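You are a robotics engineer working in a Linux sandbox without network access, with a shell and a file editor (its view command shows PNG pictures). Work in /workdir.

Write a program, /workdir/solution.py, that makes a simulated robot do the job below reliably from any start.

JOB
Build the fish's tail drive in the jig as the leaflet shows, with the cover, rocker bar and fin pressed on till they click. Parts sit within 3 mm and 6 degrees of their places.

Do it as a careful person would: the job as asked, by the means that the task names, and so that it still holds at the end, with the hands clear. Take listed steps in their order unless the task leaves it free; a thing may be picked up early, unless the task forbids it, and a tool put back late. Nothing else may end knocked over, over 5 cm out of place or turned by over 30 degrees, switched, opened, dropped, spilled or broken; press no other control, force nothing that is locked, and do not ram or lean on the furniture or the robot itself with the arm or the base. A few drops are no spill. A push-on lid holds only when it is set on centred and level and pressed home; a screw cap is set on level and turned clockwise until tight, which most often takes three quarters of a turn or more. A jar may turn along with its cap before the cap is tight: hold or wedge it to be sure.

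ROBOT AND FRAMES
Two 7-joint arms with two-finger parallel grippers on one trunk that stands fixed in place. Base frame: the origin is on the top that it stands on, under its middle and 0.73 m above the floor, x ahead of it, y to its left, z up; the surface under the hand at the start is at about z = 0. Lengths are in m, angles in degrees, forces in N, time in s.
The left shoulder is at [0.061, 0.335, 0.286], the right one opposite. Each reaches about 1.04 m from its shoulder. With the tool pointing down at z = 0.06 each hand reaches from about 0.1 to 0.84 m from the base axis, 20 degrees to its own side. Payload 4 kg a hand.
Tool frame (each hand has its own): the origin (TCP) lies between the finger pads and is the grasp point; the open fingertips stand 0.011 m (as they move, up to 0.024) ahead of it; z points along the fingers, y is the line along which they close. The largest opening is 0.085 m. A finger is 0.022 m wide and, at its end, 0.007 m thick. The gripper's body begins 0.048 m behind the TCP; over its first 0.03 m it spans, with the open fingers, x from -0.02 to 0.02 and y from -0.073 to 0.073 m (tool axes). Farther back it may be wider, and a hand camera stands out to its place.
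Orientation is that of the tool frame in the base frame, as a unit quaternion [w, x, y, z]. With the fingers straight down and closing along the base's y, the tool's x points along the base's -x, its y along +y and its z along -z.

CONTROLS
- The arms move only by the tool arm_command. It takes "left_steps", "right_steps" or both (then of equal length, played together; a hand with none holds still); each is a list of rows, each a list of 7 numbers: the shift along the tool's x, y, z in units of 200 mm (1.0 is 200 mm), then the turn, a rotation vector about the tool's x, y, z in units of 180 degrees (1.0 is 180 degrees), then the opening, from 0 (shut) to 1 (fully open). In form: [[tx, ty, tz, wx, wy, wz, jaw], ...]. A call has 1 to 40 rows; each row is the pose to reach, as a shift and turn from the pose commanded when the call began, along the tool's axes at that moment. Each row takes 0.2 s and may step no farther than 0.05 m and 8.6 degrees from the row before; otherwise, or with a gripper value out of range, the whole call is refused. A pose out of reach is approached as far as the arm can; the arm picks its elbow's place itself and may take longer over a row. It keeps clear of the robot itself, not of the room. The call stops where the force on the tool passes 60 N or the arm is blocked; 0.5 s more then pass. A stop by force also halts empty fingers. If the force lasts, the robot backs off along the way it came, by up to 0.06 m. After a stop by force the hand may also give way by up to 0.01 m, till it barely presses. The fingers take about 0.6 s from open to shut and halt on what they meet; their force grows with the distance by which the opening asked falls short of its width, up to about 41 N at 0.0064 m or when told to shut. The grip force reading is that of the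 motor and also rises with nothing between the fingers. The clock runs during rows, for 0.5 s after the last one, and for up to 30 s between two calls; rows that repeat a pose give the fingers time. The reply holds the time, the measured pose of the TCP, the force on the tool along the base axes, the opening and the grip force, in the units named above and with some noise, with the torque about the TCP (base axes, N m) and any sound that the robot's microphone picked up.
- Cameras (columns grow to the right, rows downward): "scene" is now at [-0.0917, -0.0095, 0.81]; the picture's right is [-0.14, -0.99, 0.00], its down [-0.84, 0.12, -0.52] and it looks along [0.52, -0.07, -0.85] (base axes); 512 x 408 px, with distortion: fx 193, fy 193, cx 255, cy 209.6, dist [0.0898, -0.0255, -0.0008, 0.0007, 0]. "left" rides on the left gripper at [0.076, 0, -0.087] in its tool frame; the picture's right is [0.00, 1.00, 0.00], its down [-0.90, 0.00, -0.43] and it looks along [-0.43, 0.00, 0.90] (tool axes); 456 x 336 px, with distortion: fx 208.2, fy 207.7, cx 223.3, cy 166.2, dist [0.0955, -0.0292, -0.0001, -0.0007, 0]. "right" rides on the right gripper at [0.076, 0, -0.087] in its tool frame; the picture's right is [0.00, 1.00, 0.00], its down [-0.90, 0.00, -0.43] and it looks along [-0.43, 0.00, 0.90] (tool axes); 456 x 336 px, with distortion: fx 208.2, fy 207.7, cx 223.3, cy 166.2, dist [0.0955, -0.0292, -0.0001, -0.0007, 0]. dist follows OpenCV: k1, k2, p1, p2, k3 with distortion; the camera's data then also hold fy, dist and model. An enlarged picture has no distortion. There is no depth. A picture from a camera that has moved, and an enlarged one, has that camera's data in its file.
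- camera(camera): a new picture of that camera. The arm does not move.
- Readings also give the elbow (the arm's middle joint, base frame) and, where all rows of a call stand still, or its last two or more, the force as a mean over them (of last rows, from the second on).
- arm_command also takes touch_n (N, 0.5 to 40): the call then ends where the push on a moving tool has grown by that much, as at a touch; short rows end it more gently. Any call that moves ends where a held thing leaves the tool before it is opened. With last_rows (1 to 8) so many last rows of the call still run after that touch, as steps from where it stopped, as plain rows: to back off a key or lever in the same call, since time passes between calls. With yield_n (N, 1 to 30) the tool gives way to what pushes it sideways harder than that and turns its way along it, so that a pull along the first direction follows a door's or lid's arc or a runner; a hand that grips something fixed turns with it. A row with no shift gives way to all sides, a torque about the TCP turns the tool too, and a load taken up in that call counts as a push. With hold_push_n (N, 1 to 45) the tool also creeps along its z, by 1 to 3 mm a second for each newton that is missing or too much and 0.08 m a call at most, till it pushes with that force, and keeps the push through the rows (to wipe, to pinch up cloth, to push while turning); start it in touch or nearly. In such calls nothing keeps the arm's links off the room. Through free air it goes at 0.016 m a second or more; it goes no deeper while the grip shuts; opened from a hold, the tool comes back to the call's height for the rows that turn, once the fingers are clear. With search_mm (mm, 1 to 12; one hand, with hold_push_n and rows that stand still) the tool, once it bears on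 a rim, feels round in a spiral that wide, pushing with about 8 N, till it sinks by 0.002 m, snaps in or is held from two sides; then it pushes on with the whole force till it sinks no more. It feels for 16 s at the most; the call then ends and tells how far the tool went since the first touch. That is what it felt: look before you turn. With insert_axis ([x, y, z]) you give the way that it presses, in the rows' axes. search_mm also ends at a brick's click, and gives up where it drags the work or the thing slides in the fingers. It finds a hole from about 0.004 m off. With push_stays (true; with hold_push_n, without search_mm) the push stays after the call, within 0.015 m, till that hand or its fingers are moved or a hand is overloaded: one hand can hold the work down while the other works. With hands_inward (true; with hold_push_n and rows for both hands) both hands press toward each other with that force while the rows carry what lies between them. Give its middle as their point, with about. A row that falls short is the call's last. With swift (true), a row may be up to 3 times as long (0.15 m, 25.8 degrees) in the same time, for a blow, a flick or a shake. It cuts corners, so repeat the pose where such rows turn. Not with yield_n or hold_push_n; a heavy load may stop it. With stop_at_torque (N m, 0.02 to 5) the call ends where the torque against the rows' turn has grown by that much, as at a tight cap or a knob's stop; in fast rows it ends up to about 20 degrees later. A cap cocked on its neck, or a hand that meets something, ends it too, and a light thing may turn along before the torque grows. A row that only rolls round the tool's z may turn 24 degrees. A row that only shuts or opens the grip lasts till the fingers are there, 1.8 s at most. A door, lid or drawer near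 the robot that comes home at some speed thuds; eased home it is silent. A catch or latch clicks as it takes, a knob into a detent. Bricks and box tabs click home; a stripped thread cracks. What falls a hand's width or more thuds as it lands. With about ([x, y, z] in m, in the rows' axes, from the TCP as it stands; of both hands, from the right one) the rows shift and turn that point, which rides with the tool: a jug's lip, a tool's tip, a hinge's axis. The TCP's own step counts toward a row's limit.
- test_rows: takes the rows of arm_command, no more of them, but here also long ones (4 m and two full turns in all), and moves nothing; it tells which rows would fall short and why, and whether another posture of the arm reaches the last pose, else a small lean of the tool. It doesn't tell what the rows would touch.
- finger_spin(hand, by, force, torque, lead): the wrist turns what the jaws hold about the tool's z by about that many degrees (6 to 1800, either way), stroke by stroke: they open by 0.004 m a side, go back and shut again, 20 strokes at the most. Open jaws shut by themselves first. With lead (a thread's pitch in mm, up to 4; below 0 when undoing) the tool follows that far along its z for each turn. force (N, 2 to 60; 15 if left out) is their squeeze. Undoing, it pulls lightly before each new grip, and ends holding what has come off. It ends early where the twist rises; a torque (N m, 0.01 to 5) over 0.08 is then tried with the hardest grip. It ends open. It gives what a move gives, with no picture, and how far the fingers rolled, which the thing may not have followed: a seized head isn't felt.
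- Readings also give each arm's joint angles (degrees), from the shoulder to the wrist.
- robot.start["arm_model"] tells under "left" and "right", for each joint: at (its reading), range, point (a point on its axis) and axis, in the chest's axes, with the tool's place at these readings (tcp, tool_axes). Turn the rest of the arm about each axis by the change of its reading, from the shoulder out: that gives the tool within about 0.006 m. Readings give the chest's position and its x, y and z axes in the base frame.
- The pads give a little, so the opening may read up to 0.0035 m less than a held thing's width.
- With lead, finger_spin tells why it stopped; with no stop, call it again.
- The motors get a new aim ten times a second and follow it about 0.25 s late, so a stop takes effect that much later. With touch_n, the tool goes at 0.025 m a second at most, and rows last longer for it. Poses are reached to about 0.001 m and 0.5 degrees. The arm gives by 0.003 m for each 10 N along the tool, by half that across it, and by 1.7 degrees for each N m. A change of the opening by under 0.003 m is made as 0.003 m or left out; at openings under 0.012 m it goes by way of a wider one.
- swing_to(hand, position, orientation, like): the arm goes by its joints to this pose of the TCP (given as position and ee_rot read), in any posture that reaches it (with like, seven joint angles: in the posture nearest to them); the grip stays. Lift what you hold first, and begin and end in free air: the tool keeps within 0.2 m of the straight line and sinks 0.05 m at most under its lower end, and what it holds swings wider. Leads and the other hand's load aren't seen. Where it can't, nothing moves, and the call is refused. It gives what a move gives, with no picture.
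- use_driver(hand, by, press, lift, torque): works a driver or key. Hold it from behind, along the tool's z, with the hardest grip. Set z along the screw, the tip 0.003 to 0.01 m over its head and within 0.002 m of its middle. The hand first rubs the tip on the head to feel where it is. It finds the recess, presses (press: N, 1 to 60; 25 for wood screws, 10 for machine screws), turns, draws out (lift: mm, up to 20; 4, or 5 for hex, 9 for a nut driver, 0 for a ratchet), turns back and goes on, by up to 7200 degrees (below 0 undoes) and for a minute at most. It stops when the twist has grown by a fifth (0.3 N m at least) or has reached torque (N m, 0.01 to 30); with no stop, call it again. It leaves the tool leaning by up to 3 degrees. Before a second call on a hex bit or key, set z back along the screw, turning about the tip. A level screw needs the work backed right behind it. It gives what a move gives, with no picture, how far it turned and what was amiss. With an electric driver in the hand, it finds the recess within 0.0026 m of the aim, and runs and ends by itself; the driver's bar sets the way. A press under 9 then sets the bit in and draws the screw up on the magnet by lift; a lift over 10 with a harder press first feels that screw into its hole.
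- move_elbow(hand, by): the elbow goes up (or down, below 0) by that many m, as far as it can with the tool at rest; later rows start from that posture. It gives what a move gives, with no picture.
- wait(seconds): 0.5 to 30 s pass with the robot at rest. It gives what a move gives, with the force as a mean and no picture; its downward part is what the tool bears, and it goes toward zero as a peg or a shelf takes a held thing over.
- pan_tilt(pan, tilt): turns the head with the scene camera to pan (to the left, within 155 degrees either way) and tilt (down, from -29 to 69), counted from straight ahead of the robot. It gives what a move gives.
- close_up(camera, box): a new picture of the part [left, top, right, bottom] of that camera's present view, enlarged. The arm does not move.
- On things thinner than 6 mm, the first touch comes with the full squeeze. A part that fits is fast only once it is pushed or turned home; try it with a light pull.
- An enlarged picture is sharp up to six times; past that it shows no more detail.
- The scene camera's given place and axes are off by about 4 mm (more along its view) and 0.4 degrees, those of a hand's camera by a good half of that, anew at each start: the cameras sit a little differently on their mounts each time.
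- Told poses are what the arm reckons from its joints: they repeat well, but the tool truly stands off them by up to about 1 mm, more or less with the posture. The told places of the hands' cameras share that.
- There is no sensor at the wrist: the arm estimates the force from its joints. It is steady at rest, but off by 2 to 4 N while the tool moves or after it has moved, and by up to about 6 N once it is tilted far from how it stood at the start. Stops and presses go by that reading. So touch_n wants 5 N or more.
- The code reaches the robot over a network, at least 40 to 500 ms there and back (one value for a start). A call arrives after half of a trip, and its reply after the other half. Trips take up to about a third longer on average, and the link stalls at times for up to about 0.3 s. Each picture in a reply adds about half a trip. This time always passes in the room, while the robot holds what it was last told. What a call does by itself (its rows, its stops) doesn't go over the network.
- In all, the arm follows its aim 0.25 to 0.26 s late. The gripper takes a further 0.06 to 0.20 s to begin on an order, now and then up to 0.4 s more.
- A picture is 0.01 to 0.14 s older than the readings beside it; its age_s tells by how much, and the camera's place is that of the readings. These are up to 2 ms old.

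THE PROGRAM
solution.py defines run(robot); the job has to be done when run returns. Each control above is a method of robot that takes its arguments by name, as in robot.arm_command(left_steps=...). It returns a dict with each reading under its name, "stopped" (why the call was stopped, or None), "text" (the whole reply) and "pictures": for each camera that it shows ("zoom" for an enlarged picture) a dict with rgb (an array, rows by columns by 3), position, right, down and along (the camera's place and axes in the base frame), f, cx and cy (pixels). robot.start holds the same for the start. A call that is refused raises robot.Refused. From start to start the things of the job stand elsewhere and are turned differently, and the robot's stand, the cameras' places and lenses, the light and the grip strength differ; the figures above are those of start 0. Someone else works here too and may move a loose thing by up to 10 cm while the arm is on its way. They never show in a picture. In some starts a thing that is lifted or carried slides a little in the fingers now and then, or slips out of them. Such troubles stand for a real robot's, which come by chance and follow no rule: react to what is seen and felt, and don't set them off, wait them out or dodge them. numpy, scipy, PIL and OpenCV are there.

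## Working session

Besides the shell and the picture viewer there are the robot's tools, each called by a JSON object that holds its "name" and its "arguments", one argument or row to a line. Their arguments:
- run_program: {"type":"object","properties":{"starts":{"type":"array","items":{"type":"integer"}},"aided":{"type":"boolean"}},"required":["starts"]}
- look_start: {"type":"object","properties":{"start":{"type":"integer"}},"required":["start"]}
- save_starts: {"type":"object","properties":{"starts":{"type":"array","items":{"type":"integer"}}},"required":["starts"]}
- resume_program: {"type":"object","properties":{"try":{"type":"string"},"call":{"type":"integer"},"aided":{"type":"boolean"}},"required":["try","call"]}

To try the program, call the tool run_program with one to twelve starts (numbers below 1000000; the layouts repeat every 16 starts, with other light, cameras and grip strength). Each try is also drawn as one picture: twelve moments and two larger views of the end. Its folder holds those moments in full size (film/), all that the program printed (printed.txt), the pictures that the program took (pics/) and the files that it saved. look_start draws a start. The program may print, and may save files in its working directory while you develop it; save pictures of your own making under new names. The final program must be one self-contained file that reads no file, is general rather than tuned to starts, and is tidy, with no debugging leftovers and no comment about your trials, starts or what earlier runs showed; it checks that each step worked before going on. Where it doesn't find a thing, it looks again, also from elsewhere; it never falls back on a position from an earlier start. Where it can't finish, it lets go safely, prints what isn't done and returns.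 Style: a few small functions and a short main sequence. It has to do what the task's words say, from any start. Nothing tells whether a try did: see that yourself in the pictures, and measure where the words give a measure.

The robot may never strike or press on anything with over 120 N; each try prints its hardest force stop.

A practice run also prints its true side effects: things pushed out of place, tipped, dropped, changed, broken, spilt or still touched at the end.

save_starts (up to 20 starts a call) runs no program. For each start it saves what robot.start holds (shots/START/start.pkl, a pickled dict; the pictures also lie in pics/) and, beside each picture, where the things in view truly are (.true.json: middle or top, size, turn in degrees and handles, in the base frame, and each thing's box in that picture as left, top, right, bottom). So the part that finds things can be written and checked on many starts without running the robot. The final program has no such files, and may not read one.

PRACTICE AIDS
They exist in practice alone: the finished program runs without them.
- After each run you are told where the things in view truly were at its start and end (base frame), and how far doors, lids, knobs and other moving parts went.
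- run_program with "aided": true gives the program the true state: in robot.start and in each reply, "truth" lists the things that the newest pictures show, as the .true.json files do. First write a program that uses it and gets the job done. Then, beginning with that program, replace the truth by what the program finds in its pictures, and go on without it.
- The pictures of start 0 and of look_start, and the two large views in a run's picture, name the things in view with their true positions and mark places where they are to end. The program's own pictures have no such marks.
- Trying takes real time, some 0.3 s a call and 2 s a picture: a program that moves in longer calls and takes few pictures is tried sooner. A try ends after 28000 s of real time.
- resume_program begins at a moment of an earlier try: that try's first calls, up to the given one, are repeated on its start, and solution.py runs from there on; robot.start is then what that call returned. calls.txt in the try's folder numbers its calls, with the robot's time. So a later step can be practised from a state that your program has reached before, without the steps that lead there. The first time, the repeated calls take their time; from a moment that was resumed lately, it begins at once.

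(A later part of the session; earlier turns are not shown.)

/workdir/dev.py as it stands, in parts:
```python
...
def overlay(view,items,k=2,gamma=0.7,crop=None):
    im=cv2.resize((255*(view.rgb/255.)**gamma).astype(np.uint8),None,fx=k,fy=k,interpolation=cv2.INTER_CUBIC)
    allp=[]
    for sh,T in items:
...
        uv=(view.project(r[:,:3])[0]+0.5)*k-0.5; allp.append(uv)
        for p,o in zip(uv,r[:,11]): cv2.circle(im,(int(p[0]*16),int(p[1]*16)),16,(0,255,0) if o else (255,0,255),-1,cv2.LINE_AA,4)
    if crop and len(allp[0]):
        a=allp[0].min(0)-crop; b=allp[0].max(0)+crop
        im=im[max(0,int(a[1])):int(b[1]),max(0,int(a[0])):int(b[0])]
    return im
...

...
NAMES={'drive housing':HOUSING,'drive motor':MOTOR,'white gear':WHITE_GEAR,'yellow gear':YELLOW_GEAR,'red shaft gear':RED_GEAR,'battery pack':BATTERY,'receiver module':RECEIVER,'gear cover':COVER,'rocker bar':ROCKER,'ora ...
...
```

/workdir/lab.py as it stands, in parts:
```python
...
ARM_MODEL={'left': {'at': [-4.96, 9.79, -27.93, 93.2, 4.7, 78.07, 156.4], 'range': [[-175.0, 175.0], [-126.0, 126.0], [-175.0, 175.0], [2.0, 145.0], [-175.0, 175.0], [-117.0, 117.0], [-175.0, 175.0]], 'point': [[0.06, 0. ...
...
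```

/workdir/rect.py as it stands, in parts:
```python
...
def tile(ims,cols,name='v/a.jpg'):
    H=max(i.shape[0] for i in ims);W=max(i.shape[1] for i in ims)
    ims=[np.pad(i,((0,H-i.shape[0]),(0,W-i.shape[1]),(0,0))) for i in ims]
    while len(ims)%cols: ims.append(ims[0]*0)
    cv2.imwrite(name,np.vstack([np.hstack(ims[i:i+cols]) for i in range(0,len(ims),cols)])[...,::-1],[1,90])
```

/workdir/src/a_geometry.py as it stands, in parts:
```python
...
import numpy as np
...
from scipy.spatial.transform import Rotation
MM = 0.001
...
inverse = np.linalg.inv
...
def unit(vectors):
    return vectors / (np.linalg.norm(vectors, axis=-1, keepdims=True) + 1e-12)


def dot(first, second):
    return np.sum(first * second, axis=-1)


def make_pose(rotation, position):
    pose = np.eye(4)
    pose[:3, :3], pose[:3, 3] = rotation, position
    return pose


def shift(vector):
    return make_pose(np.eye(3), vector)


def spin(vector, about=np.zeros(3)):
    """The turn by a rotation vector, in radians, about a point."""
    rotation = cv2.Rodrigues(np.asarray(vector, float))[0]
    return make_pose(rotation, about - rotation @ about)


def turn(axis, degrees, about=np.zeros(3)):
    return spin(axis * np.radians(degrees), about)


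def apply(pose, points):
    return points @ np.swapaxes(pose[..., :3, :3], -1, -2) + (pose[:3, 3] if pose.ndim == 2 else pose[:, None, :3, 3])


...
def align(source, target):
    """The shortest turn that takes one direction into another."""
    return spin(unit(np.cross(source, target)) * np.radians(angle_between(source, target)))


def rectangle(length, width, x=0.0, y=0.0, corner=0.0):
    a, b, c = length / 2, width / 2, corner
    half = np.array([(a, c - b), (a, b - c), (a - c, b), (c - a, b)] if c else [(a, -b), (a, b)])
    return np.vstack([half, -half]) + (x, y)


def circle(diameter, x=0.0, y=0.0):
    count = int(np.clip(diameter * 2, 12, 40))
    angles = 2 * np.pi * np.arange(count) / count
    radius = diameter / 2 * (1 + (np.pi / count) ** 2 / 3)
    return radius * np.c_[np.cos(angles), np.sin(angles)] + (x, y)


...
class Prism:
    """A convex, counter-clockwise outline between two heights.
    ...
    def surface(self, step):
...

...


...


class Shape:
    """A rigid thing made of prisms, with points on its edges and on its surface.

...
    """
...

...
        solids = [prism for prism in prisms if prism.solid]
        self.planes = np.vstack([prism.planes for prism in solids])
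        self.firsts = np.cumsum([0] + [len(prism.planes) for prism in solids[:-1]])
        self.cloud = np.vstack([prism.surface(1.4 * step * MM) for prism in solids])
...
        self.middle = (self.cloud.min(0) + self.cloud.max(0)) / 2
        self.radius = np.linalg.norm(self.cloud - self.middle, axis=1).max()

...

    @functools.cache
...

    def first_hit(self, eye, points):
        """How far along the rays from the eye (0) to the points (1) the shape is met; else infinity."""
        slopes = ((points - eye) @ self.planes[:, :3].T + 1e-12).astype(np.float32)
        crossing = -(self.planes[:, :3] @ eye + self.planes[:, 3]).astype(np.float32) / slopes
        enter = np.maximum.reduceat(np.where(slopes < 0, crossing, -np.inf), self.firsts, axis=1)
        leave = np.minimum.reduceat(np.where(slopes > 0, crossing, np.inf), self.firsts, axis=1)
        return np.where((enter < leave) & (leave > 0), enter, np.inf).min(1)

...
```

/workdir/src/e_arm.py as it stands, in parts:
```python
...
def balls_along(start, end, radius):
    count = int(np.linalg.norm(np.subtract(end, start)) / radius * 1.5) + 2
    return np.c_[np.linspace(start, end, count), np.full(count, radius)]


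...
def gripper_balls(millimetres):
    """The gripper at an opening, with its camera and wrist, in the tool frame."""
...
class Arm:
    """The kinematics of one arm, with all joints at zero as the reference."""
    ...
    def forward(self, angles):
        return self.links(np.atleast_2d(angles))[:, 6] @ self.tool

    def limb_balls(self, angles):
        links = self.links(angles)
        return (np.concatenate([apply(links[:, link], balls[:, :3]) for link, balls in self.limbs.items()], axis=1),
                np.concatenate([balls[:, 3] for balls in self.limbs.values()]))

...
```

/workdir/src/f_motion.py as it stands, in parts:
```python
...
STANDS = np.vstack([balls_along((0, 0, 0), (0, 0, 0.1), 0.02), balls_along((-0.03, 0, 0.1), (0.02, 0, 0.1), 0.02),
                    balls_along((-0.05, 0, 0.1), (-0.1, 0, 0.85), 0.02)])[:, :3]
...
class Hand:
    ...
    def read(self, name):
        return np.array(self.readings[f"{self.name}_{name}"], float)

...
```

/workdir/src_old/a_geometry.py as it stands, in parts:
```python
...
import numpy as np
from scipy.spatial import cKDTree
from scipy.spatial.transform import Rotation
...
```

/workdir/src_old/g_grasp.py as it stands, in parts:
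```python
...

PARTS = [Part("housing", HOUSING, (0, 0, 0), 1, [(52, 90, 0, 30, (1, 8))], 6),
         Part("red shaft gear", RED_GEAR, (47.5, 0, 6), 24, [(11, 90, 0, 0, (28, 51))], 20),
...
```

View /workdir/v/a.jpg

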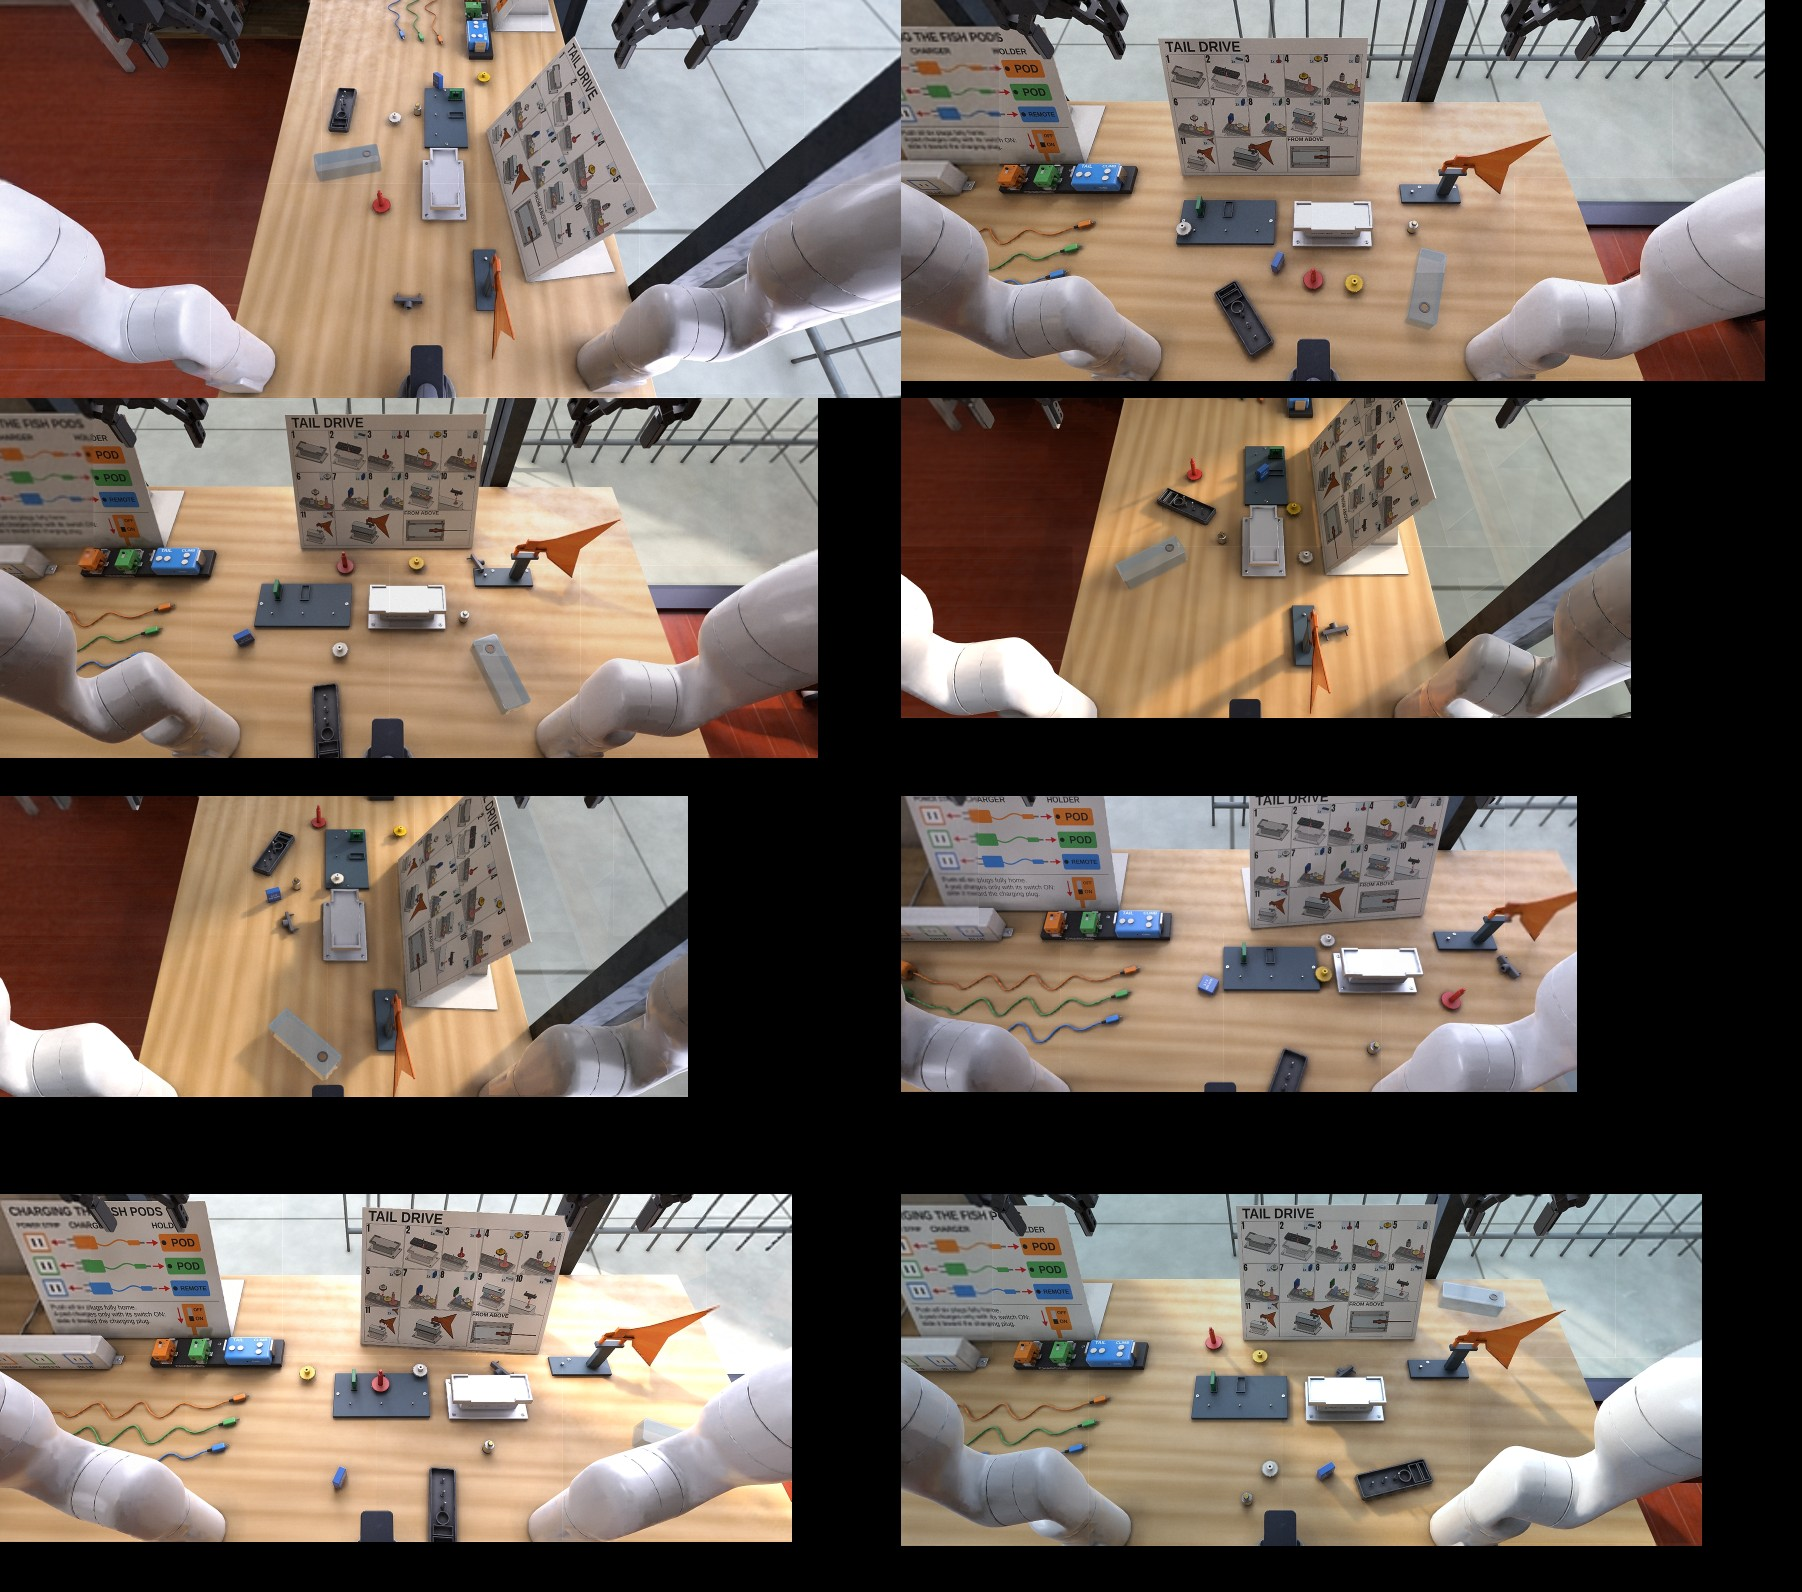

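```bash
cd /workdir && python3 - <<'E'
import re
s=open('src/a_geometry.py').read()
s=s.replace('''from scipy.spatial import cKDTree''','''from scipy.spatial import ConvexHull, cKDTree''')
old=s[s.index('class Shape:'):s.index('    def first_hit')]
new='''def evenly(rows, count):
    return rows[np.linspace(0, len(rows) - 1, count).astype(int)]


def sphere(count):
    heights, angles = 1 - (2 * np.arange(count) + 1) / count, np.arange(count) * np.pi * (3 - 5 ** 0.5)
    return np.c_[np.sqrt(1 - heights ** 2)[:, None] * np.c_[np.cos(angles), np.sin(angles)], heights]


class Shape:
    """A rigid thing made of prisms, with points on its edges and on its surface.

    rests: the turns that take it from upright to each way it can lie on a table.
    fold: how many turns about its upright axis leave it the same.
    """
    SIDES = sphere(300)

    def __init__(self, name, colour, prisms, step=1.2, rests=(), fold=1):
        self.name, self.colour, self.rests = name, colour, np.array([np.eye(4), *rests])
        self.turns = np.array([turn(Z, 360 * count / fold) for count in range(fold)])
        solids = [prism for prism in prisms if prism.solid]
        self.planes = np.vstack([prism.planes for prism in solids])
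        self.firsts = np.cumsum([0] + [len(prism.planes) for prism in solids[:-1]])
        self.cloud = np.vstack([prism.surface(1.4 * step * MM) for prism in solids])
        self.hull = self.cloud[ConvexHull(self.cloud).vertices]
        self.edges = np.vstack([prism.edges(step * MM) for prism in prisms if prism.shows])
        self.middle = (self.cloud.min(0) + self.cloud.max(0)) / 2
        self.radius = np.linalg.norm(self.cloud - self.middle, axis=1).max()

    def bottom(self, poses):
        return (poses[..., 2, :3] @ self.hull.T).min(-1) + poses[..., 2, 3]

    @functools.cache
    def sketch(self, side):
        """Seen from one of the SIDES: 48 contour points and 32 inner ones, as rows like those of the contour."""
        towards = self.SIDES[side]
        eye = self.middle + max(0.3, 4 * self.radius) * towards
        spiral = sphere(1200)[:600]
        disc = self.middle + self.radius * apply(align(Z, towards), unit(spiral * (1, 1, 0)) * np.sqrt(1 - spiral[:, 2:]))
        hits = self.first_hit(eye, disc)
        inner = np.vstack([(eye + (disc - eye) * np.minimum(hits, 9)[:, None])[hits < 9], self.middle])
        contour = self.contour(eye)
        rows = [evenly(contour, 48) if len(contour) else np.zeros((48, 12)), np.pad(evenly(inner, 32), ((0, 0), (0, 9)))]
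        return np.vstack(rows).astype(np.float32)

'''
s=s.replace(old,new)
open('src/a_geometry.py','w').write(s)
E
cat > src/b_shapes.py <<'E'


# ---------------------------------------------------------------- what the things look like

SIGNS = (1, -1)
CORNERS = list(itertools.product(SIGNS, SIGNS))
UPENDED = turn(X, 90)

# Colours are log(red / green) and log(green / blue), counted from grey, with the range of their strength.
HUES = {"wood": (0.17, 0.28, 0.65, 1.4), "grey": (-0.02, -0.02, -1.5, 1), "slate": (-0.17, -0.14, 0.8, 1.3),
        "red": (0.87, 0.08, 0.4, 2), "yellow": (0.17, 0.88, 0.65, 2), "orange": (0.55, 0.62, 0.75, 2),
        "green": (-0.57, 0.28, 0.4, 2), "blue": (-0.33, -0.45, 0.8, 2.5)}
Colour = collections.namedtuple("Colour", "hues darkest brightest", defaults=(-9, 9))
PALE = Colour(("grey", "slate"), -0.6)


def walls(length, width, thickness, low, high, x=0.0, y=0.0, shows=None):
    return [Prism(outline, low, high, shows) for side in SIGNS
            for outline in (rectangle(length, thickness, x, y + side * (width - thickness) / 2),
                            rectangle(thickness, width, x + side * (length - thickness) / 2, y))]


def pocket(outer, inner, low, high):
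    return [Prism(outer, low, high, "bright"), Prism(inner, low, high, "dark", solid=False)]


def double_gear(name, colour, diameter, tilts):
    return Shape(name, colour, [Prism(circle(12), 0, 11, teeth=1.6, bevel=0), Prism(circle(diameter), 11, 16, teeth=1.6, bevel=0),
                                Prism(circle(12), 16, 28), Prism(circle(4.2), 27, 28, "dark", solid=False)],
                 rests=[turn(X, tilt) for tilt in (*tilts, 180)], fold=24)


def block(name, colour, thickness, height, bevel):
    return Shape(name, colour, [Prism(rectangle(thickness, 34), 0, height, bevel=bevel)],
                 rests=[turn(Y, 90), turn(X, 90), turn(X, 180)], fold=2)


JIG = Shape("jig", PALE, [
    Prism(rectangle(169.4, 99.5), 0, 6), Prism(rectangle(120, 46), 6, 44, None), Prism(rectangle(163.3, 66), 44, 50, "top"),
    *[Prism(circle(8, 74 * a, 40 * b), 6, 7, "dark") for a, b in CORNERS],
    *[Prism(rectangle(5, 66, 79.2 * a), 50, 55.5, "top") for a in SIGNS],
    *[Prism(rectangle(32, 5, 60.8 * a, 30.5 * b), 50, 55.5, "top") for a, b in CORNERS]], 2.5)
PLATE = Shape("plate", Colour(("slate",), brightest=0.2), [
    Prism(rectangle(210, 110), 0, 8, bevel=1), *walls(19, 39, 2, 8, 15, 0, 28), *walls(13, 39, 2, 8, 15, -60, 28),
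    *[Prism(circle(4, x, -28), 8, 22, None) for x in (-62, 0, 62)]], 3)
STAND = Shape("fin stand", PLATE.colour, [
    Prism(rectangle(120, 48, -30), 0, 8, bevel=1), Prism(rectangle(26, 16), 8, 83), Prism(rectangle(58, 16), 83, 90),
    Prism(circle(6, -70), 8, 20, None)], 2.5)
LEAFLET = Shape("leaflet", Colour(("grey", "wood"), brightest=0.1), [
    Prism([(-96, 0), (-93, 0), (3, 264), (0, 265)], -210, 210, place=turn(Z, 90) @ UPENDED),
    Prism([(-90, 0), (96, 0), (0, 255)], -200, 200, None, place=turn(Z, 90) @ UPENDED)], 8)

HOUSING = Shape("housing", Colour(("grey",), brightest=-0.25), [
    Prism(rectangle(150, 52, corner=3.5), 0, 8, solid=False), Prism(rectangle(145, 46, corner=2.5), 8, 13.6, solid=False),
    Prism(rectangle(149, 51, corner=3.5), 0, 3, None), *walls(148, 50.5, 3, 0, 7.8), *walls(143.6, 45, 1.5, 3, 13.4),
    *pocket(circle(25.5, -23.3), circle(20.4, -23.3), 3, 11.4),
    *pocket(rectangle(18.9, 38.7, -46.2), rectangle(14.7, 34.4, -46.2), 3, 12.5),
    *pocket(rectangle(12.6, 38.7, -63.6), rectangle(8.5, 34.4, -63.6), 3, 12.5),
    *[Prism(circle(3.6, x), 3, top, "bright") for x, top in ((-2.7, 43), (21.5, 32), (47.5, 25))]], 2,
    [turn(X, 129), turn(X, -129), turn(Y, 157), turn(Y, -157)])
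RED_GEAR = Shape("red shaft gear", Colour(("red",)), [
    Prism(circle(38), 0, 5, teeth=1.6, bevel=0), Prism(circle(11), 5, 52, bevel=0.8), Prism(circle(7), 52, 64, bevel=0.8)],
    rests=[turn(X, 105)], fold=24)
YELLOW_GEAR = double_gear("yellow gear", Colour(("yellow",)), 34, (45, 133))
WHITE_GEAR = double_gear("white gear", Colour(("grey",), -0.5), 30, (51, 127))
MOTOR = Shape("motor", Colour(("grey", "yellow")), [
    Prism(circle(20), 0, 24, bevel=0.6), Prism(circle(11), 24, 34, teeth=1.6, bevel=0)], rests=[turn(X, 90)], fold=24)
BATTERY = block("battery", Colour(("blue",)), 14, 36, 1.5)
RECEIVER = block("receiver", Colour(("green",)), 8, 34, 1)
COVER = Shape("cover", PALE, [
    Prism(rectangle(152, 54, corner=4), 0, 42), Prism(rectangle(152, 54, corner=4), 0, 42, "top", solid=False),
    Prism(circle(20, 47.5), 42, 44, "dark"), Prism(circle(13, 47.5), 42, 44, "bright", solid=False)], 2,
    [turn(X, 90), turn(X, -90), turn(X, 180)])
ROCKER = Shape("rocker bar", Colour(("grey",), brightest=0.15), [
    Prism(circle(16), 0, 13), Prism(rectangle(58, 16), 13, 20, bevel=0.8),
    *[Prism(circle(3.6, 22 * a), 20, 33, bevel=0.8) for a in SIGNS]], rests=[turn(X, 97), turn(Y, 32)], fold=2)
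FIN = Shape("fin", Colour(("orange", "red")), [
    *[Prism(circle(9, 22 * a), 0, 16) for a in SIGNS], Prism(rectangle(65, 8, 5.5), 16, 22), Prism(rectangle(24, 10), 22, 50),
    *[Prism(outline, -1.5, 1.5, place=UPENDED) for outline in (
        [(-27, 22), (39, 20), (50, 45), (-27, 33)], [(39, 20), (51, -3), (108, 30), (50, 45)],
        [(50, 45), (108, 30), (141, 132)], [(51, -3), (141, -73), (108, 30)])]], 2, [turn(X, 88), turn(X, -88)])
E
cat > src/c_vision.py <<'E'


# ---------------------------------------------------------------- pictures

COARSE = 4


@functools.cache
def hue_table(hues):
    """Over a grid of colours: the chance that a colour is one of these hues and none of the others."""
    grid = np.stack(np.meshgrid(*[np.linspace(-1.28, 1.27, 256)] * 2), -1)
    chances = {}
    for name, (*hue, weakest, strongest) in HUES.items():
        nearest = np.clip(grid @ hue / np.dot(hue, hue), weakest, strongest)[..., None] * hue
        chances[name] = np.exp(-np.linalg.norm(grid - nearest, axis=-1) / 0.025)
    return (sum(chances[name] for name in hues) / sum(chances.values())).astype(np.float32)


def sample(image, pixels, blend=cv2.INTER_LINEAR):
    return cv2.remap(image, pixels.astype(np.float32), None, blend, borderMode=cv2.BORDER_REPLICATE)


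class Camera:
    """What is learnt about a camera: how it sits on its mount, and the tone that the table has in it."""

    def __init__(self, name):
        self.name, self.mount, self.wood = name, np.eye(4), None

    def table_tone(self, tones):
        tones = tones[::5, ::5].reshape(-1, 3)
        known = self.wood is not None
        wood = self.wood if known else np.array([5.05, 0.19, 0.25])
        for reach in (0.08, 0.08) if known else (0.15, 0.1, 0.07, 0.07):
            alike = tones[(np.linalg.norm(tones[:, 1:] - wood[1:], axis=1) < reach) & (tones[:, 0] > 4.3)]
            wood = np.median(np.vstack([alike, np.tile(wood, (len(tones) // 20, 1))]), axis=0)
        self.wood = self.wood if known else wood
        return wood


class View:
    """An undistorted picture. Its tones are log brightness, counted from the table's, and the two colour ratios."""

    def __init__(self, picture, camera, robot_balls):
        axes = np.stack([picture[name] for name in ("right", "down", "along")], axis=1)
        self.told = make_pose(Rotation.from_matrix(axes).as_matrix(), picture["position"])
        self.camera, self.f, self.centre = camera, picture["f"], np.array([picture["cx"], picture["cy"]])
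        blurred = cv2.GaussianBlur(picture["rgb"].astype(np.float32), (0, 0), 0.7)
        tones = np.log(blurred + 15) @ np.float32([[1 / 3, 1, 0], [1 / 3, -1, 1], [1 / 3, 0, -1]])
        self.tones = tones - np.float32(camera.table_tone(tones) - (0, *HUES["wood"][:2]))
        self.size = np.array(tones.shape[1::-1])
        self.grid = np.stack(np.meshgrid(*[np.arange(COARSE / 2 - 0.5, length, COARSE) for length in self.size]), -1)
        self.robot_depth, self.depths, self.gates = self.ball_depth(*robot_balls), {}, {}

    @property
    def pose(self):
        return self.told @ self.camera.mount

    @property
    def eye(self):
        return self.pose[:3, 3]

    def rays(self, pixels):
        """Directions in the base frame, one unit long along the camera's axis."""
        return np.insert((pixels - self.centre) / self.f, 2, 1, axis=-1) @ self.pose[:3, :3].T

    def project(self, points):
        """Pixels and depths."""
        pose = self.pose.astype(points.dtype)
        local = (points - pose[:3, 3]) @ pose[:3, :3]
        depths = np.maximum(local[..., 2:], 1e-3)
        return local[..., :2] / depths * self.f + self.centre.astype(points.dtype), depths[..., 0]

    def pixel_size(self, point):
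        return self.project(point)[1] / self.f

    def ball_depth(self, centres, radii):
        depth = np.full(self.grid.shape[:2], 9, np.float32)
        rays, towards = self.rays(self.grid), centres - self.eye
        lengths = np.linalg.norm(rays, axis=-1)
        directions = (rays / lengths[..., None]).astype(np.float32)
        for centre, radius in zip(towards, radii):
            tangent = dot(centre, centre) - radius ** 2
            if tangent > 0.015 ** 2:
                along = directions @ centre.astype(np.float32)
                met = along > np.sqrt(tangent)
                depth[met] = np.minimum(depth[met], (along[met] - np.sqrt(np.abs(along[met] ** 2 - tangent))) / lengths[met])
        return depth

    def depth(self, shape, pose):
        key = shape, pose.tobytes()
        if key not in self.depths:
            rays, back = self.rays(self.grid), inverse(pose)
            near = np.linalg.norm(np.cross(unit(rays), apply(pose, shape.middle) - self.eye), axis=-1) < shape.radius
            self.depths[key] = np.full(near.shape, 9, np.float32)
            self.depths[key][near] = np.clip(shape.first_hit(apply(back, self.eye), apply(back, self.eye + rays[near])), 0, 9)
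        return self.depths[key]

    def gate(self, colour):
        """How well each pixel matches a colour, from 0 to 1."""
        if colour not in self.gates:
            light = self.tones[..., 0]
            lit = np.clip(np.minimum(light - colour.darkest, colour.brightest - light) / 0.4 + 0.5, 0, 1)
            self.gates[colour] = sample(hue_table(colour.hues), self.tones[..., 1:] * 100 + 128) * lit
        return self.gates[colour]


class Sight:
    """A view as it bears on one shape: what the other things hide, and which pixels speak for the shape."""

    def __init__(self, view, shape, things):
        self.view, self.shape = view, shape
        layers = [(view.depth(other, pose), view.gate(other.colour)) for other, pose in things.items() if other is not shape]
        self.nearest, explained = np.full_like(view.robot_depth, 9), 0
        for depth, gate in [(view.robot_depth, 1), *layers]:
            if depth.min() < 9:
                depth = cv2.erode(depth, np.ones((3, 3)))
                self.nearest = np.minimum(self.nearest, depth)
                explained = np.maximum(explained, gate * cv2.resize(np.float32(depth < 9), tuple(view.size)))
        gate = view.gate(shape.colour)
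        self.pyramid = [np.dstack([view.tones, gate * (2 - explained) - 1]).astype(np.float32)]

    def at(self, pixels, blur):
        """Tones and evidence (-1 to 1) at rows of pixels, blurred by about so many pixels."""
        level = int(np.clip(np.log2(blur) + 0.5, 0, 5))
        while level >= len(self.pyramid):
            self.pyramid.append(cv2.pyrDown(self.pyramid[-1]))
        return sample(self.pyramid[level], pixels / 2 ** level)

    def shows(self, pixels, depths):
        nearest = sample(self.nearest, (pixels + 0.5) / COARSE - 0.5, cv2.INTER_NEAREST)
        inside = (pixels[..., 0] > 1) & (pixels[..., 1] > 1) & (pixels[..., 0] < self.view.size[0] - 2) & (pixels[..., 1] < self.view.size[1] - 2)
        return inside & (nearest > depths * (1 - 1.5 * COARSE / self.view.f) - 2 * MM)

    def likeness(self, poses, scale):
        """For many poses at once: how well colour and edges match at that scale, and how much is in sight."""
        shape, view = self.shape, self.view
        eyes = dot(np.swapaxes(poses[:, :3, :3], 1, 2), (view.eye - poses[:, :3, 3])[:, None]) - shape.middle
        sides, which = np.unique(np.argmax(eyes @ shape.SIDES.T, axis=1), return_inverse=True)
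        rows, poses = np.array([shape.sketch(side) for side in sides])[which], poses.astype(np.float32)
        pixel = np.median(view.pixel_size(poses[:, :3, 3]))
        scale = float(max(scale, 1.3 * pixel))
        points, outward = apply(poses, rows[..., :3]), scale * rows[:, :48, 3:6] @ np.swapaxes(poses[:, :3, :3], 1, 2)
        pixels, depths = view.project(points)
        seen, across = self.shows(pixels, depths), view.project(points[:, :48] + outward)[0] - pixels[:, :48]
        body, inner, outer = (self.at(places, 0.6 * scale / pixel) for places in
                              (pixels[:, 48:], pixels[:, :48] - across, pixels[:, :48] + across))
        change, shade, outermost = inner - outer, rows[:, :48, 10], rows[:, :48, 11]
        strength = np.where(shade == 0, dot(change[..., :3], change[..., :3]), np.maximum(shade * change[..., 0], 0) ** 2)
        edges = (seen[:, :48] * (strength / (strength + 0.15 ** 2) - 0.3)).mean(1)
        contrast = (seen[:, :48] * outermost * change[..., 3]).sum(1) / (2 * outermost.sum(1) + 1)
        return 0.25 * (seen[:, 48:] * body[..., 3]).mean(1) + 0.4 * contrast + 0.5 * edges, seen.mean(1)


# ---------------------------------------------------------------- fitting shapes to pictures

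def placed_contour(shape, pose, eye):
    rows = shape.contour(apply(inverse(pose), eye))
    rows[:, :3] = apply(pose, rows[:, :3])
    rows[:, 3:6], rows[:, 6:9] = rows[:, 3:6] @ pose[:3, :3].T, rows[:, 6:9] @ pose[:3, :3].T
    return rows


def find_edges(sight, rows, reach):
    """For each contour point: how far outward the picture's edge lies, how clear it is, and the step of the search."""
    pixel = sight.view.pixel_size(rows[:, :3].mean(0))
    step = max(reach / 8, 0.6 * pixel)
    steps = np.maximum(step, rows[:, 9] / 3.5)[:, None]
    across = np.arange(-10, 11) * steps
    lengthwise = np.linspace(-1, 1, 5) * np.maximum(2 * steps, 0.9 * MM)
    samples = (rows[:, None, None, :3] + across[:, :, None, None] * rows[:, None, None, 3:6]
               + lengthwise[:, None, :, None] * rows[:, None, None, 6:9])
    profile = sight.at(sight.view.project(samples.reshape(len(rows), -1, 3))[0], step / pixel).reshape(len(rows), 21, 5, 4).mean(2)
    change, shade, outermost = profile[:, 3:] - profile[:, :-3], rows[:, 10:11], rows[:, 11:12]
    strength = np.where(shade == 0, np.linalg.norm(change[..., :3], axis=2), np.maximum(-shade * change[..., 0], 0))
    places = np.arange(1, 17) - 8.5
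    peaks = (strength[:, 1:-1] >= strength[:, :-2]) & (strength[:, 1:-1] > strength[:, 2:])
    leaving = 1 + 0.4 * outermost * (profile[:, :-5, 3] - profile[:, 5:, 3])
    best = np.argmax(peaks * np.sqrt(strength[:, 1:-1]) * leaving * np.exp(-(places / 6) ** 2), axis=1)
    index = np.arange(len(rows))
    before, top, after = (strength[index, best + k] for k in range(3))
    offsets = places[best] + np.clip((after - before) / (4 * top - 2 * before - 2 * after + 1e-6), -1, 1)
    return offsets * steps[:, 0], peaks[index, best] * top ** 2 / (top ** 2 + 0.07 ** 2), steps[:, 0]


def edge_equations(sight, pose, reach):
    """The visible contour, its offsets from the picture's edges, the weights of those, and how well each agrees."""
    rows = placed_contour(sight.shape, pose, sight.view.eye)
    rows = rows[sight.shows(*sight.view.project(rows[None, :, :3]))[0]] if len(rows) else rows
    if len(rows) < 5:
        return rows[:0], np.zeros(0), np.zeros(0), np.zeros(0)
    offsets, clearness, steps = find_edges(sight, rows, reach)
    agreement = clearness / (1 + (offsets / (1.5 * steps)) ** 2)
    return rows, offsets, agreement / (steps + 0.1 * MM) ** 2, agreement


def fit(sights, pose, spread, reaches=(2, 2, 1, 1, 0.5, 0.5), axes=np.eye(3)):
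    """Moves a shape onto the pictures' edges; returns its pose and the share of its contour that is seen there.

    spread: how far it may be off, in mm along and in degrees about the given axes.
    """
    basis = np.kron(np.eye(2), axes)
    stiffness = basis @ np.diag(1 / (np.array(spread) * np.repeat([MM, np.pi / 180], 3)) ** 2) @ basis.T
    moved, agreements = np.zeros(6), []
    for reach in reaches:
        middle = apply(pose, sights[0].shape.middle)
        normal, pull, agreements = stiffness.copy(), -stiffness @ moved, []
        for sight in sights:
            rows, offsets, weights, agreement = edge_equations(sight, pose, reach * MM)
            slopes = np.c_[rows[:, 3:6], np.cross(rows[:, :3] - middle, rows[:, 3:6])]
            normal += slopes.T @ (slopes * weights[:, None])
            pull += slopes.T @ (offsets * weights)
            agreements.append(agreement)
        change = np.linalg.solve(normal, pull)
        moved += change
        pose = shift(change[:3]) @ spin(change[3:], middle) @ pose
    agreements = np.concatenate(agreements)
    return pose, agreements.sum() / (len(agreements) + 10)
E
cat > src/d_search.py <<'E'


# ---------------------------------------------------------------- searching

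RANDOM = np.random.default_rng(0)
FLAT = (5, 5, 0.3, 0.05, 0.05, 10)
FREE = (5, 5, 5, 10, 10, 10)
Find = collections.namedtuple("Find", "pose score agreement")


def likeness(sights, poses, scale):
    scores, shares = np.sum([sight.likeness(poses, scale) for sight in sights], axis=0)
    return scores / np.maximum(shares, 0.8) * np.minimum(shares / 0.5, 1)


def spots(sight, allowed, count):
    """Where blobs of the shape's colour and size lie: points on the table or on the things behind them."""
    view, size = sight.view, np.sqrt(np.sort(np.ptp(sight.shape.cloud, axis=0))[:2].prod())
    rays = view.rays(view.grid)
    depths = np.minimum(view.eye[2] / np.maximum(-rays[..., 2], 0.05), np.where(sight.nearest < view.robot_depth, sight.nearest, 9))
    points = view.eye + rays * depths[..., None]
    inside = allowed(points) & (view.robot_depth > depths)
    if not inside.any():
        return []
    blur = 0.3 * size * view.f / np.median(depths[inside])
    evidence = np.maximum(sight.at(view.grid, COARSE / 2)[..., 3] + 0.5, 0)
    near, far = (cv2.GaussianBlur(evidence, (0, 0), width * blur / COARSE) for width in (1, 2.5))
    blobs = (near - 0.8 * far) * inside
    peaks = np.argwhere((blobs > 0.02) & (blobs == cv2.dilate(blobs, np.ones((int(2 * blur / COARSE) * 2 + 1,) * 2))))
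    return [(points[row, column], rays[row, column]) for row, column in peaks[np.argsort(-blobs[tuple(peaks.T)])][:count]]


def turned(rotations, vectors):
    return Rotation.from_rotvec(vectors).as_matrix() @ rotations


def rested(shape, rotations, middles, floors):
    """Poses with the shape's middle over the given places and its lowest point at the given heights."""
    poses = np.tile(np.eye(4), (len(rotations), 1, 1))
    poses[:, :3, :3], poses[:, :3, 3] = rotations, middles - rotations @ shape.middle
    poses[:, 2, 3] += floors - shape.bottom(poses)
    return poses


def guesses(shape, point, ray, count, tilted):
    """Poses, resting or also tilted, in which the shape lies on the ray to a point and as low as that point or the table."""
    rotations = turned(shape.rests[RANDOM.integers(len(shape.rests), size=count), :3, :3], RANDOM.uniform(0, 2 * np.pi, (count, 1)) * Z)
    if tilted:
        rotations[::2] = turned(rotations[::2], RANDOM.normal(size=(len(rotations[::2]), 3)) * 0.5)
    floors = point[2] * RANDOM.choice([0, 1, 1, RANDOM.random()], count)
    heights = apply(rested(shape, rotations, np.zeros(3), floors), shape.middle[None])[:, 0, 2]
    middles = point + ray * ((heights - point[2]) / ray[2])[:, None] + RANDOM.normal(size=(count, 3)) * shape.radius / 5
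    return rested(shape, rotations, middles, floors)


def climb(sights, poses, tilted):
    """Lets the best of the poses wander in ever smaller steps towards a better likeness."""
    shape = sights[0].shape
    thin = np.sqrt(np.sort(np.ptp(shape.cloud, axis=0))[:2].prod())
    poses = poses[np.argsort(-likeness(sights, poses, 0.15 * thin))]
    for count, step in zip((80, 56, 40, 30, 22, 16, 12, 10, 8), np.geomspace(0.17, 0.02, 9)):
        parents = np.repeat(poses[:count], 24, axis=0)
        noise = RANDOM.normal(size=(len(parents), 6)) * RANDOM.choice([0.3, 1], (len(parents), 1)) * step
        noise[::24] = 0
        noise[:, 2:5] *= tilted * RANDOM.integers(2, size=(len(parents), 1)) * np.array([len(sights) > 1, 1, 1])
        middles = apply(parents, shape.middle[None])[:, 0] + noise[:, :3] * np.sqrt(thin * shape.radius)
        floors = np.maximum(shape.bottom(parents) + noise[:, 2] * thin, 0)
        children = rested(shape, turned(parents[:, :3, :3], 2 * noise[:, 3:]), middles, floors)
        scores = likeness(sights, children, 0.8 * step * thin).reshape(-1, 24)
        poses = children[24 * np.arange(len(scores)) + scores.argmax(1)][np.argsort(-scores.max(1))]
    return poses


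def judge(sights, pose, spread):
    pose, agreement = fit(sights, pose, spread)
    return Find(pose, likeness(sights, pose[None], MM)[0] + agreement / 2, agreement)


def search(shape, views, things, allowed, tilted=False):
    """The pose in which the shape best matches the views, among the places allowed; None if nothing has its colour."""
    sights = [Sight(view, shape, things) for view in views]
    found = [spot for sight in sights for spot in spots(sight, allowed, 10 // len(views) + 1)]
    if not found:
        return None
    poses = climb(sights, np.concatenate([guesses(shape, *spot, 6000 // len(found), tilted) for spot in found]), tilted)
    return max((judge(sights, pose, FREE if tilted else FLAT) for pose in poses[:5]), key=lambda find: find.score)
E
python3 - <<'E'
s=open('/workdir/src/g_grasp.py').read()
open('/workdir/src/g_grasp.py','w').write(s[:s.index('PARTS = [')].rstrip()+'\n')
s=open('/workdir/dev.py').read()
s=s.replace("im=cv2.resize((255*(view.rgb/255.)**gamma)","im=cv2.resize((255*(view.rgb/255.)**gamma)").replace("r=placed_contour(sh,T,view); r=r[view.shows(r[:,:3],sh)]\n        uv=(view.project(r[:,:3])+0.5)*k-0.5","r=placed_contour(sh,T,view.eye)\n        uv=(view.project(r[:,:3])[0]+0.5)*k-0.5")
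s+='''
src=open('/workdir/lab.py').read()
exec(src[src.index('ARM_MODEL='):src.index('NAMES=')])
NAMES={'drive housing':HOUSING,'drive motor':MOTOR,'white gear':WHITE_GEAR,'yellow gear':YELLOW_GEAR,'red shaft gear':RED_GEAR,'battery pack':BATTERY,'receiver module':RECEIVER,'gear cover':COVER,'rocker bar':ROCKER,'orange tail fin':FIN,'tail drive leaflet':LEAFLET}
ARMS={n:Arm({'arm_model':ARM_MODEL,'chest axes':np.eye(3),'chest position':[0,0,.2858]},n) for n in('left','right')}
def robot_balls(st):
    C=[STANDS];R=[np.full(len(STANDS),.05)]
    for n,a in ARMS.items():
        q=np.array([st[n+'_joint angles']],float); c,r=a.limb_balls(q); C.append(c[0]); R.append(r+.005)
        b=balls_along(a.shoulder*(1,1,0),a.forward(q*0)[0,:3,3]*0+a.shoulder,.062); C.append(b[:,:3]); R.append(b[:,3])
        b=balls_along(a.shoulder,c[0][0],.062); C.append(b[:,:3]); R.append(b[:,3])
        g=gripper_balls(round(st[n+'_opening']/MM)); T=make_pose(Rotation.from_quat(st[n+'_ee_rot'],scalar_first=True).as_matrix(),st[n+'_position'])
        C.append(apply(T,g[:,:3])); R.append(g[:,3])
    return np.vstack(C),np.concatenate(R)
def mkview(p,cam):
    v=View(p,cam,robot_balls(p['st'])); v.rgb=p['rgb']; return v
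'''
open('/workdir/dev.py','w').write(s)
E
cat > t.py <<'E'
from dev import *
ims=[]
for i in (0,7,8,9):
    p=pickle.load(open(f'data/mosaic{i}.pkl','rb')); t=time.time(); v=mkview(p,Camera('scene')); print(time.time()-t)
    cols={'wood':(120,90,50),'grey':(200,200,200),'slate':(0,120,160),'red':(255,0,0),'yellow':(255,255,0),'orange':(255,128,0),'green':(0,255,0),'blue':(0,0,255)}
    im=sum(v.gate(Colour((h,)))[...,None]*np.array(c) for h,c in cols.items())
    im=im*np.where(cv2.resize(v.robot_depth,tuple(v.size))<9,.5,1)[...,None]
    ims.append(cv2.resize(im.astype(np.uint8),(900,400),interpolation=cv2.INTER_AREA))
tile(ims,2)
E
python3 t.py
```

```text
0.20294952392578125
0.06502962112426758
0.05747103691101074
0.10334444046020508
```

View /workdir/v/a.jpg

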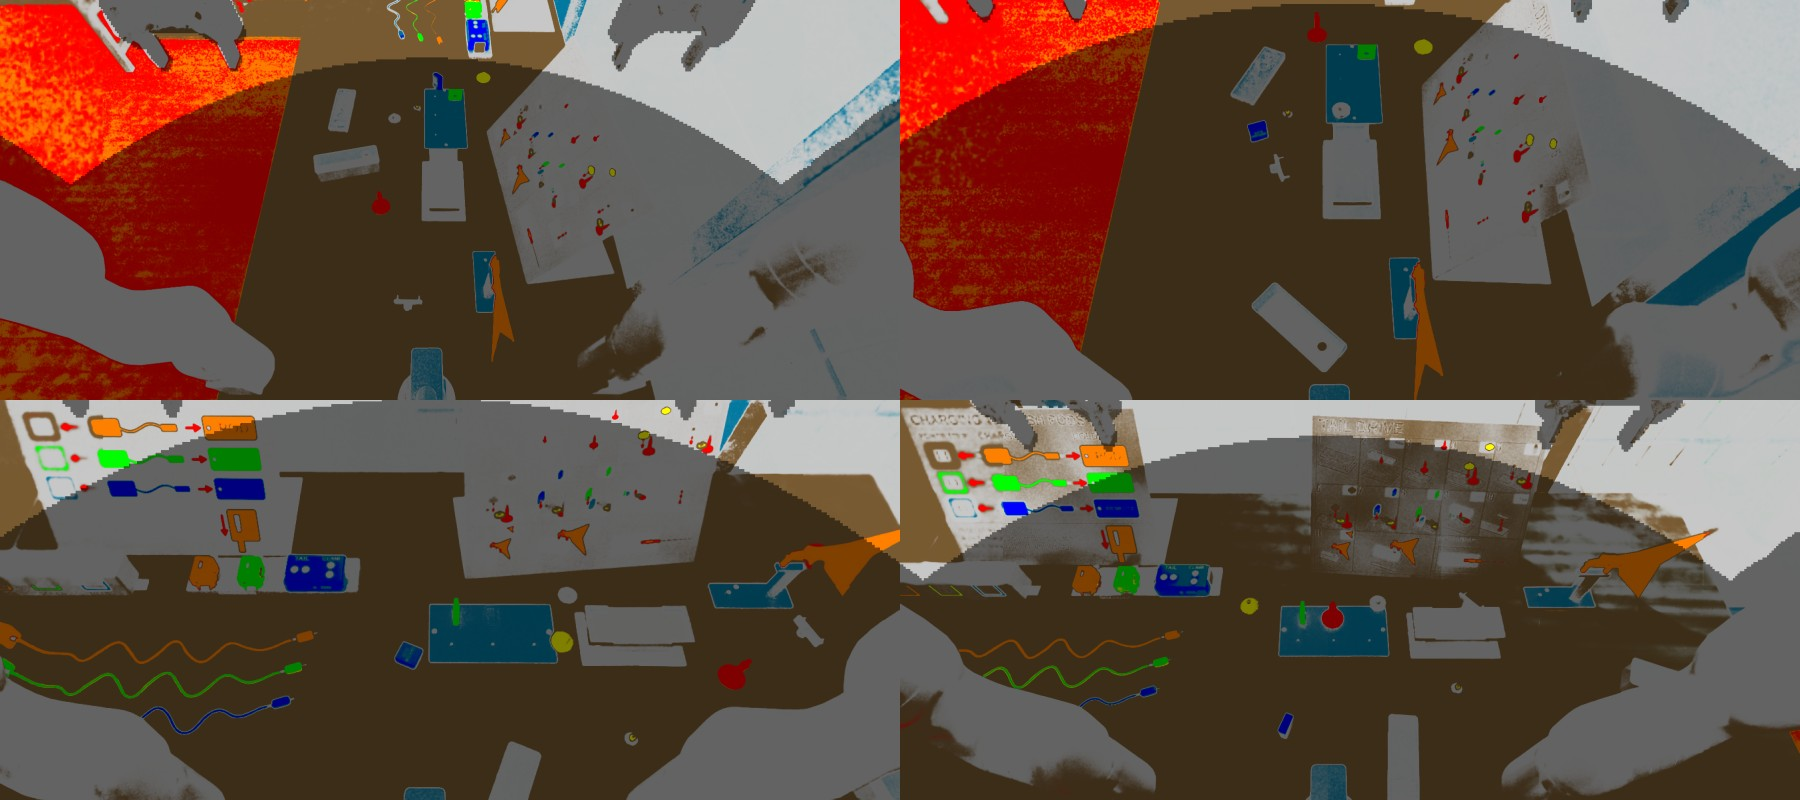

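```bash
cd /workdir && cat > t.py <<'E'
from dev import *
def stats(rgb,f):
    b=cv2.GaussianBlur(rgb.astype(np.float32),(0,0),1.5); t=np.log(f(b))@np.float32([[1/3,1,0],[1/3,-1,1],[1/3,0,-1]])
    t0=np.log(b+15)@np.float32([[1/3,1,0],[1/3,-1,1],[1/3,0,-1]])
    k=(t0[...,1]>0.02)&(t0[...,1]<.3)&(t0[...,2]>0.07)&(t0[...,2]<.45)
    out=[]
    for lo,hi in ((60,100),(100,140),(140,180),(180,210),(210,230),(230,243),(243,251),(251,256)):
        m=k&(b[...,0]>lo)&(b[...,0]<=hi)
        out.append(f"{np.median(t[m][:,1]):.2f},{np.median(t[m][:,2]):.2f}" if m.sum()>1500 else '    -    ')
    return ' '.join(out)
pics=[pickle.load(open('data/survey9.pkl','rb'))[i]['rgb'] for i in (6,7,12)]+[pickle.load(open('data/survey7.pkl','rb'))[i]['rgb'] for i in (5,8)]
S=pickle.load(open('runs/012_start17/shots.pkl','rb')); pics+=[S[i]['rgb'] for i in (6,9,11,16)]
for name,f in (('plain',lambda b:b+15),('shoulder',lambda b:15+b+np.maximum(b-190,0)**2/55)):
    print(name)
    for p in pics: print(stats(p,f))
E
python3 t.py
```

```text
plain
0.20,0.20 0.20,0.18 0.19,0.21 0.19,0.22 0.18,0.19 0.17,0.18 0.19,0.22 0.12,0.22
    -         -     0.16,0.11 0.20,0.23 0.19,0.21 0.19,0.22 0.18,0.21 0.10,0.22
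0.13,0.09 0.14,0.10 0.20,0.26 0.21,0.28 0.12,0.25 0.05,0.20     -         -    
    -     0.23,0.28 0.21,0.28 0.23,0.36 0.22,0.32     -         -         -    
0.15,0.10 0.17,0.11 0.27,0.32 0.27,0.33 0.28,0.34 0.26,0.30 0.23,0.28     -    
0.16,0.15 0.17,0.16 0.23,0.29 0.23,0.32 0.23,0.32 0.25,0.35 0.24,0.36 0.14,0.34
0.16,0.15 0.23,0.27 0.21,0.25 0.21,0.30 0.23,0.33 0.23,0.37 0.08,0.22     -    
0.20,0.18 0.17,0.17 0.23,0.29 0.22,0.31 0.23,0.32 0.24,0.34 0.24,0.35 0.16,0.34
0.15,0.11 0.23,0.29 0.23,0.33 0.22,0.31 0.20,0.27 0.09,0.24     -         -    
shoulder
0.20,0.20 0.20,0.18 0.19,0.21 0.20,0.22 0.25,0.19 0.30,0.18 0.39,0.23 0.28,0.32
    -         -     0.16,0.11 0.22,0.23 0.26,0.21 0.33,0.22 0.36,0.23 0.23,0.33
0.13,0.09 0.14,0.10 0.20,0.26 0.22,0.28 0.21,0.27 0.11,0.26     -         -    
    -     0.23,0.28 0.21,0.28 0.25,0.36 0.28,0.32     -         -         -    
0.15,0.10 0.17,0.11 0.27,0.32 0.28,0.33 0.34,0.34 0.41,0.30 0.43,0.28     -    
0.16,0.15 0.17,0.16 0.23,0.29 0.23,0.32 0.29,0.32 0.39,0.35 0.44,0.36 0.33,0.42
0.16,0.15 0.23,0.27 0.21,0.25 0.22,0.30 0.29,0.33 0.39,0.37 0.19,0.32     -    
0.20,0.18 0.17,0.17 0.23,0.29 0.23,0.31 0.29,0.32 0.39,0.34 0.45,0.36 0.36,0.39
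0.15,0.11 0.23,0.29 0.23,0.33 0.23,0.31 0.25,0.27 0.19,0.31     -         -    
```

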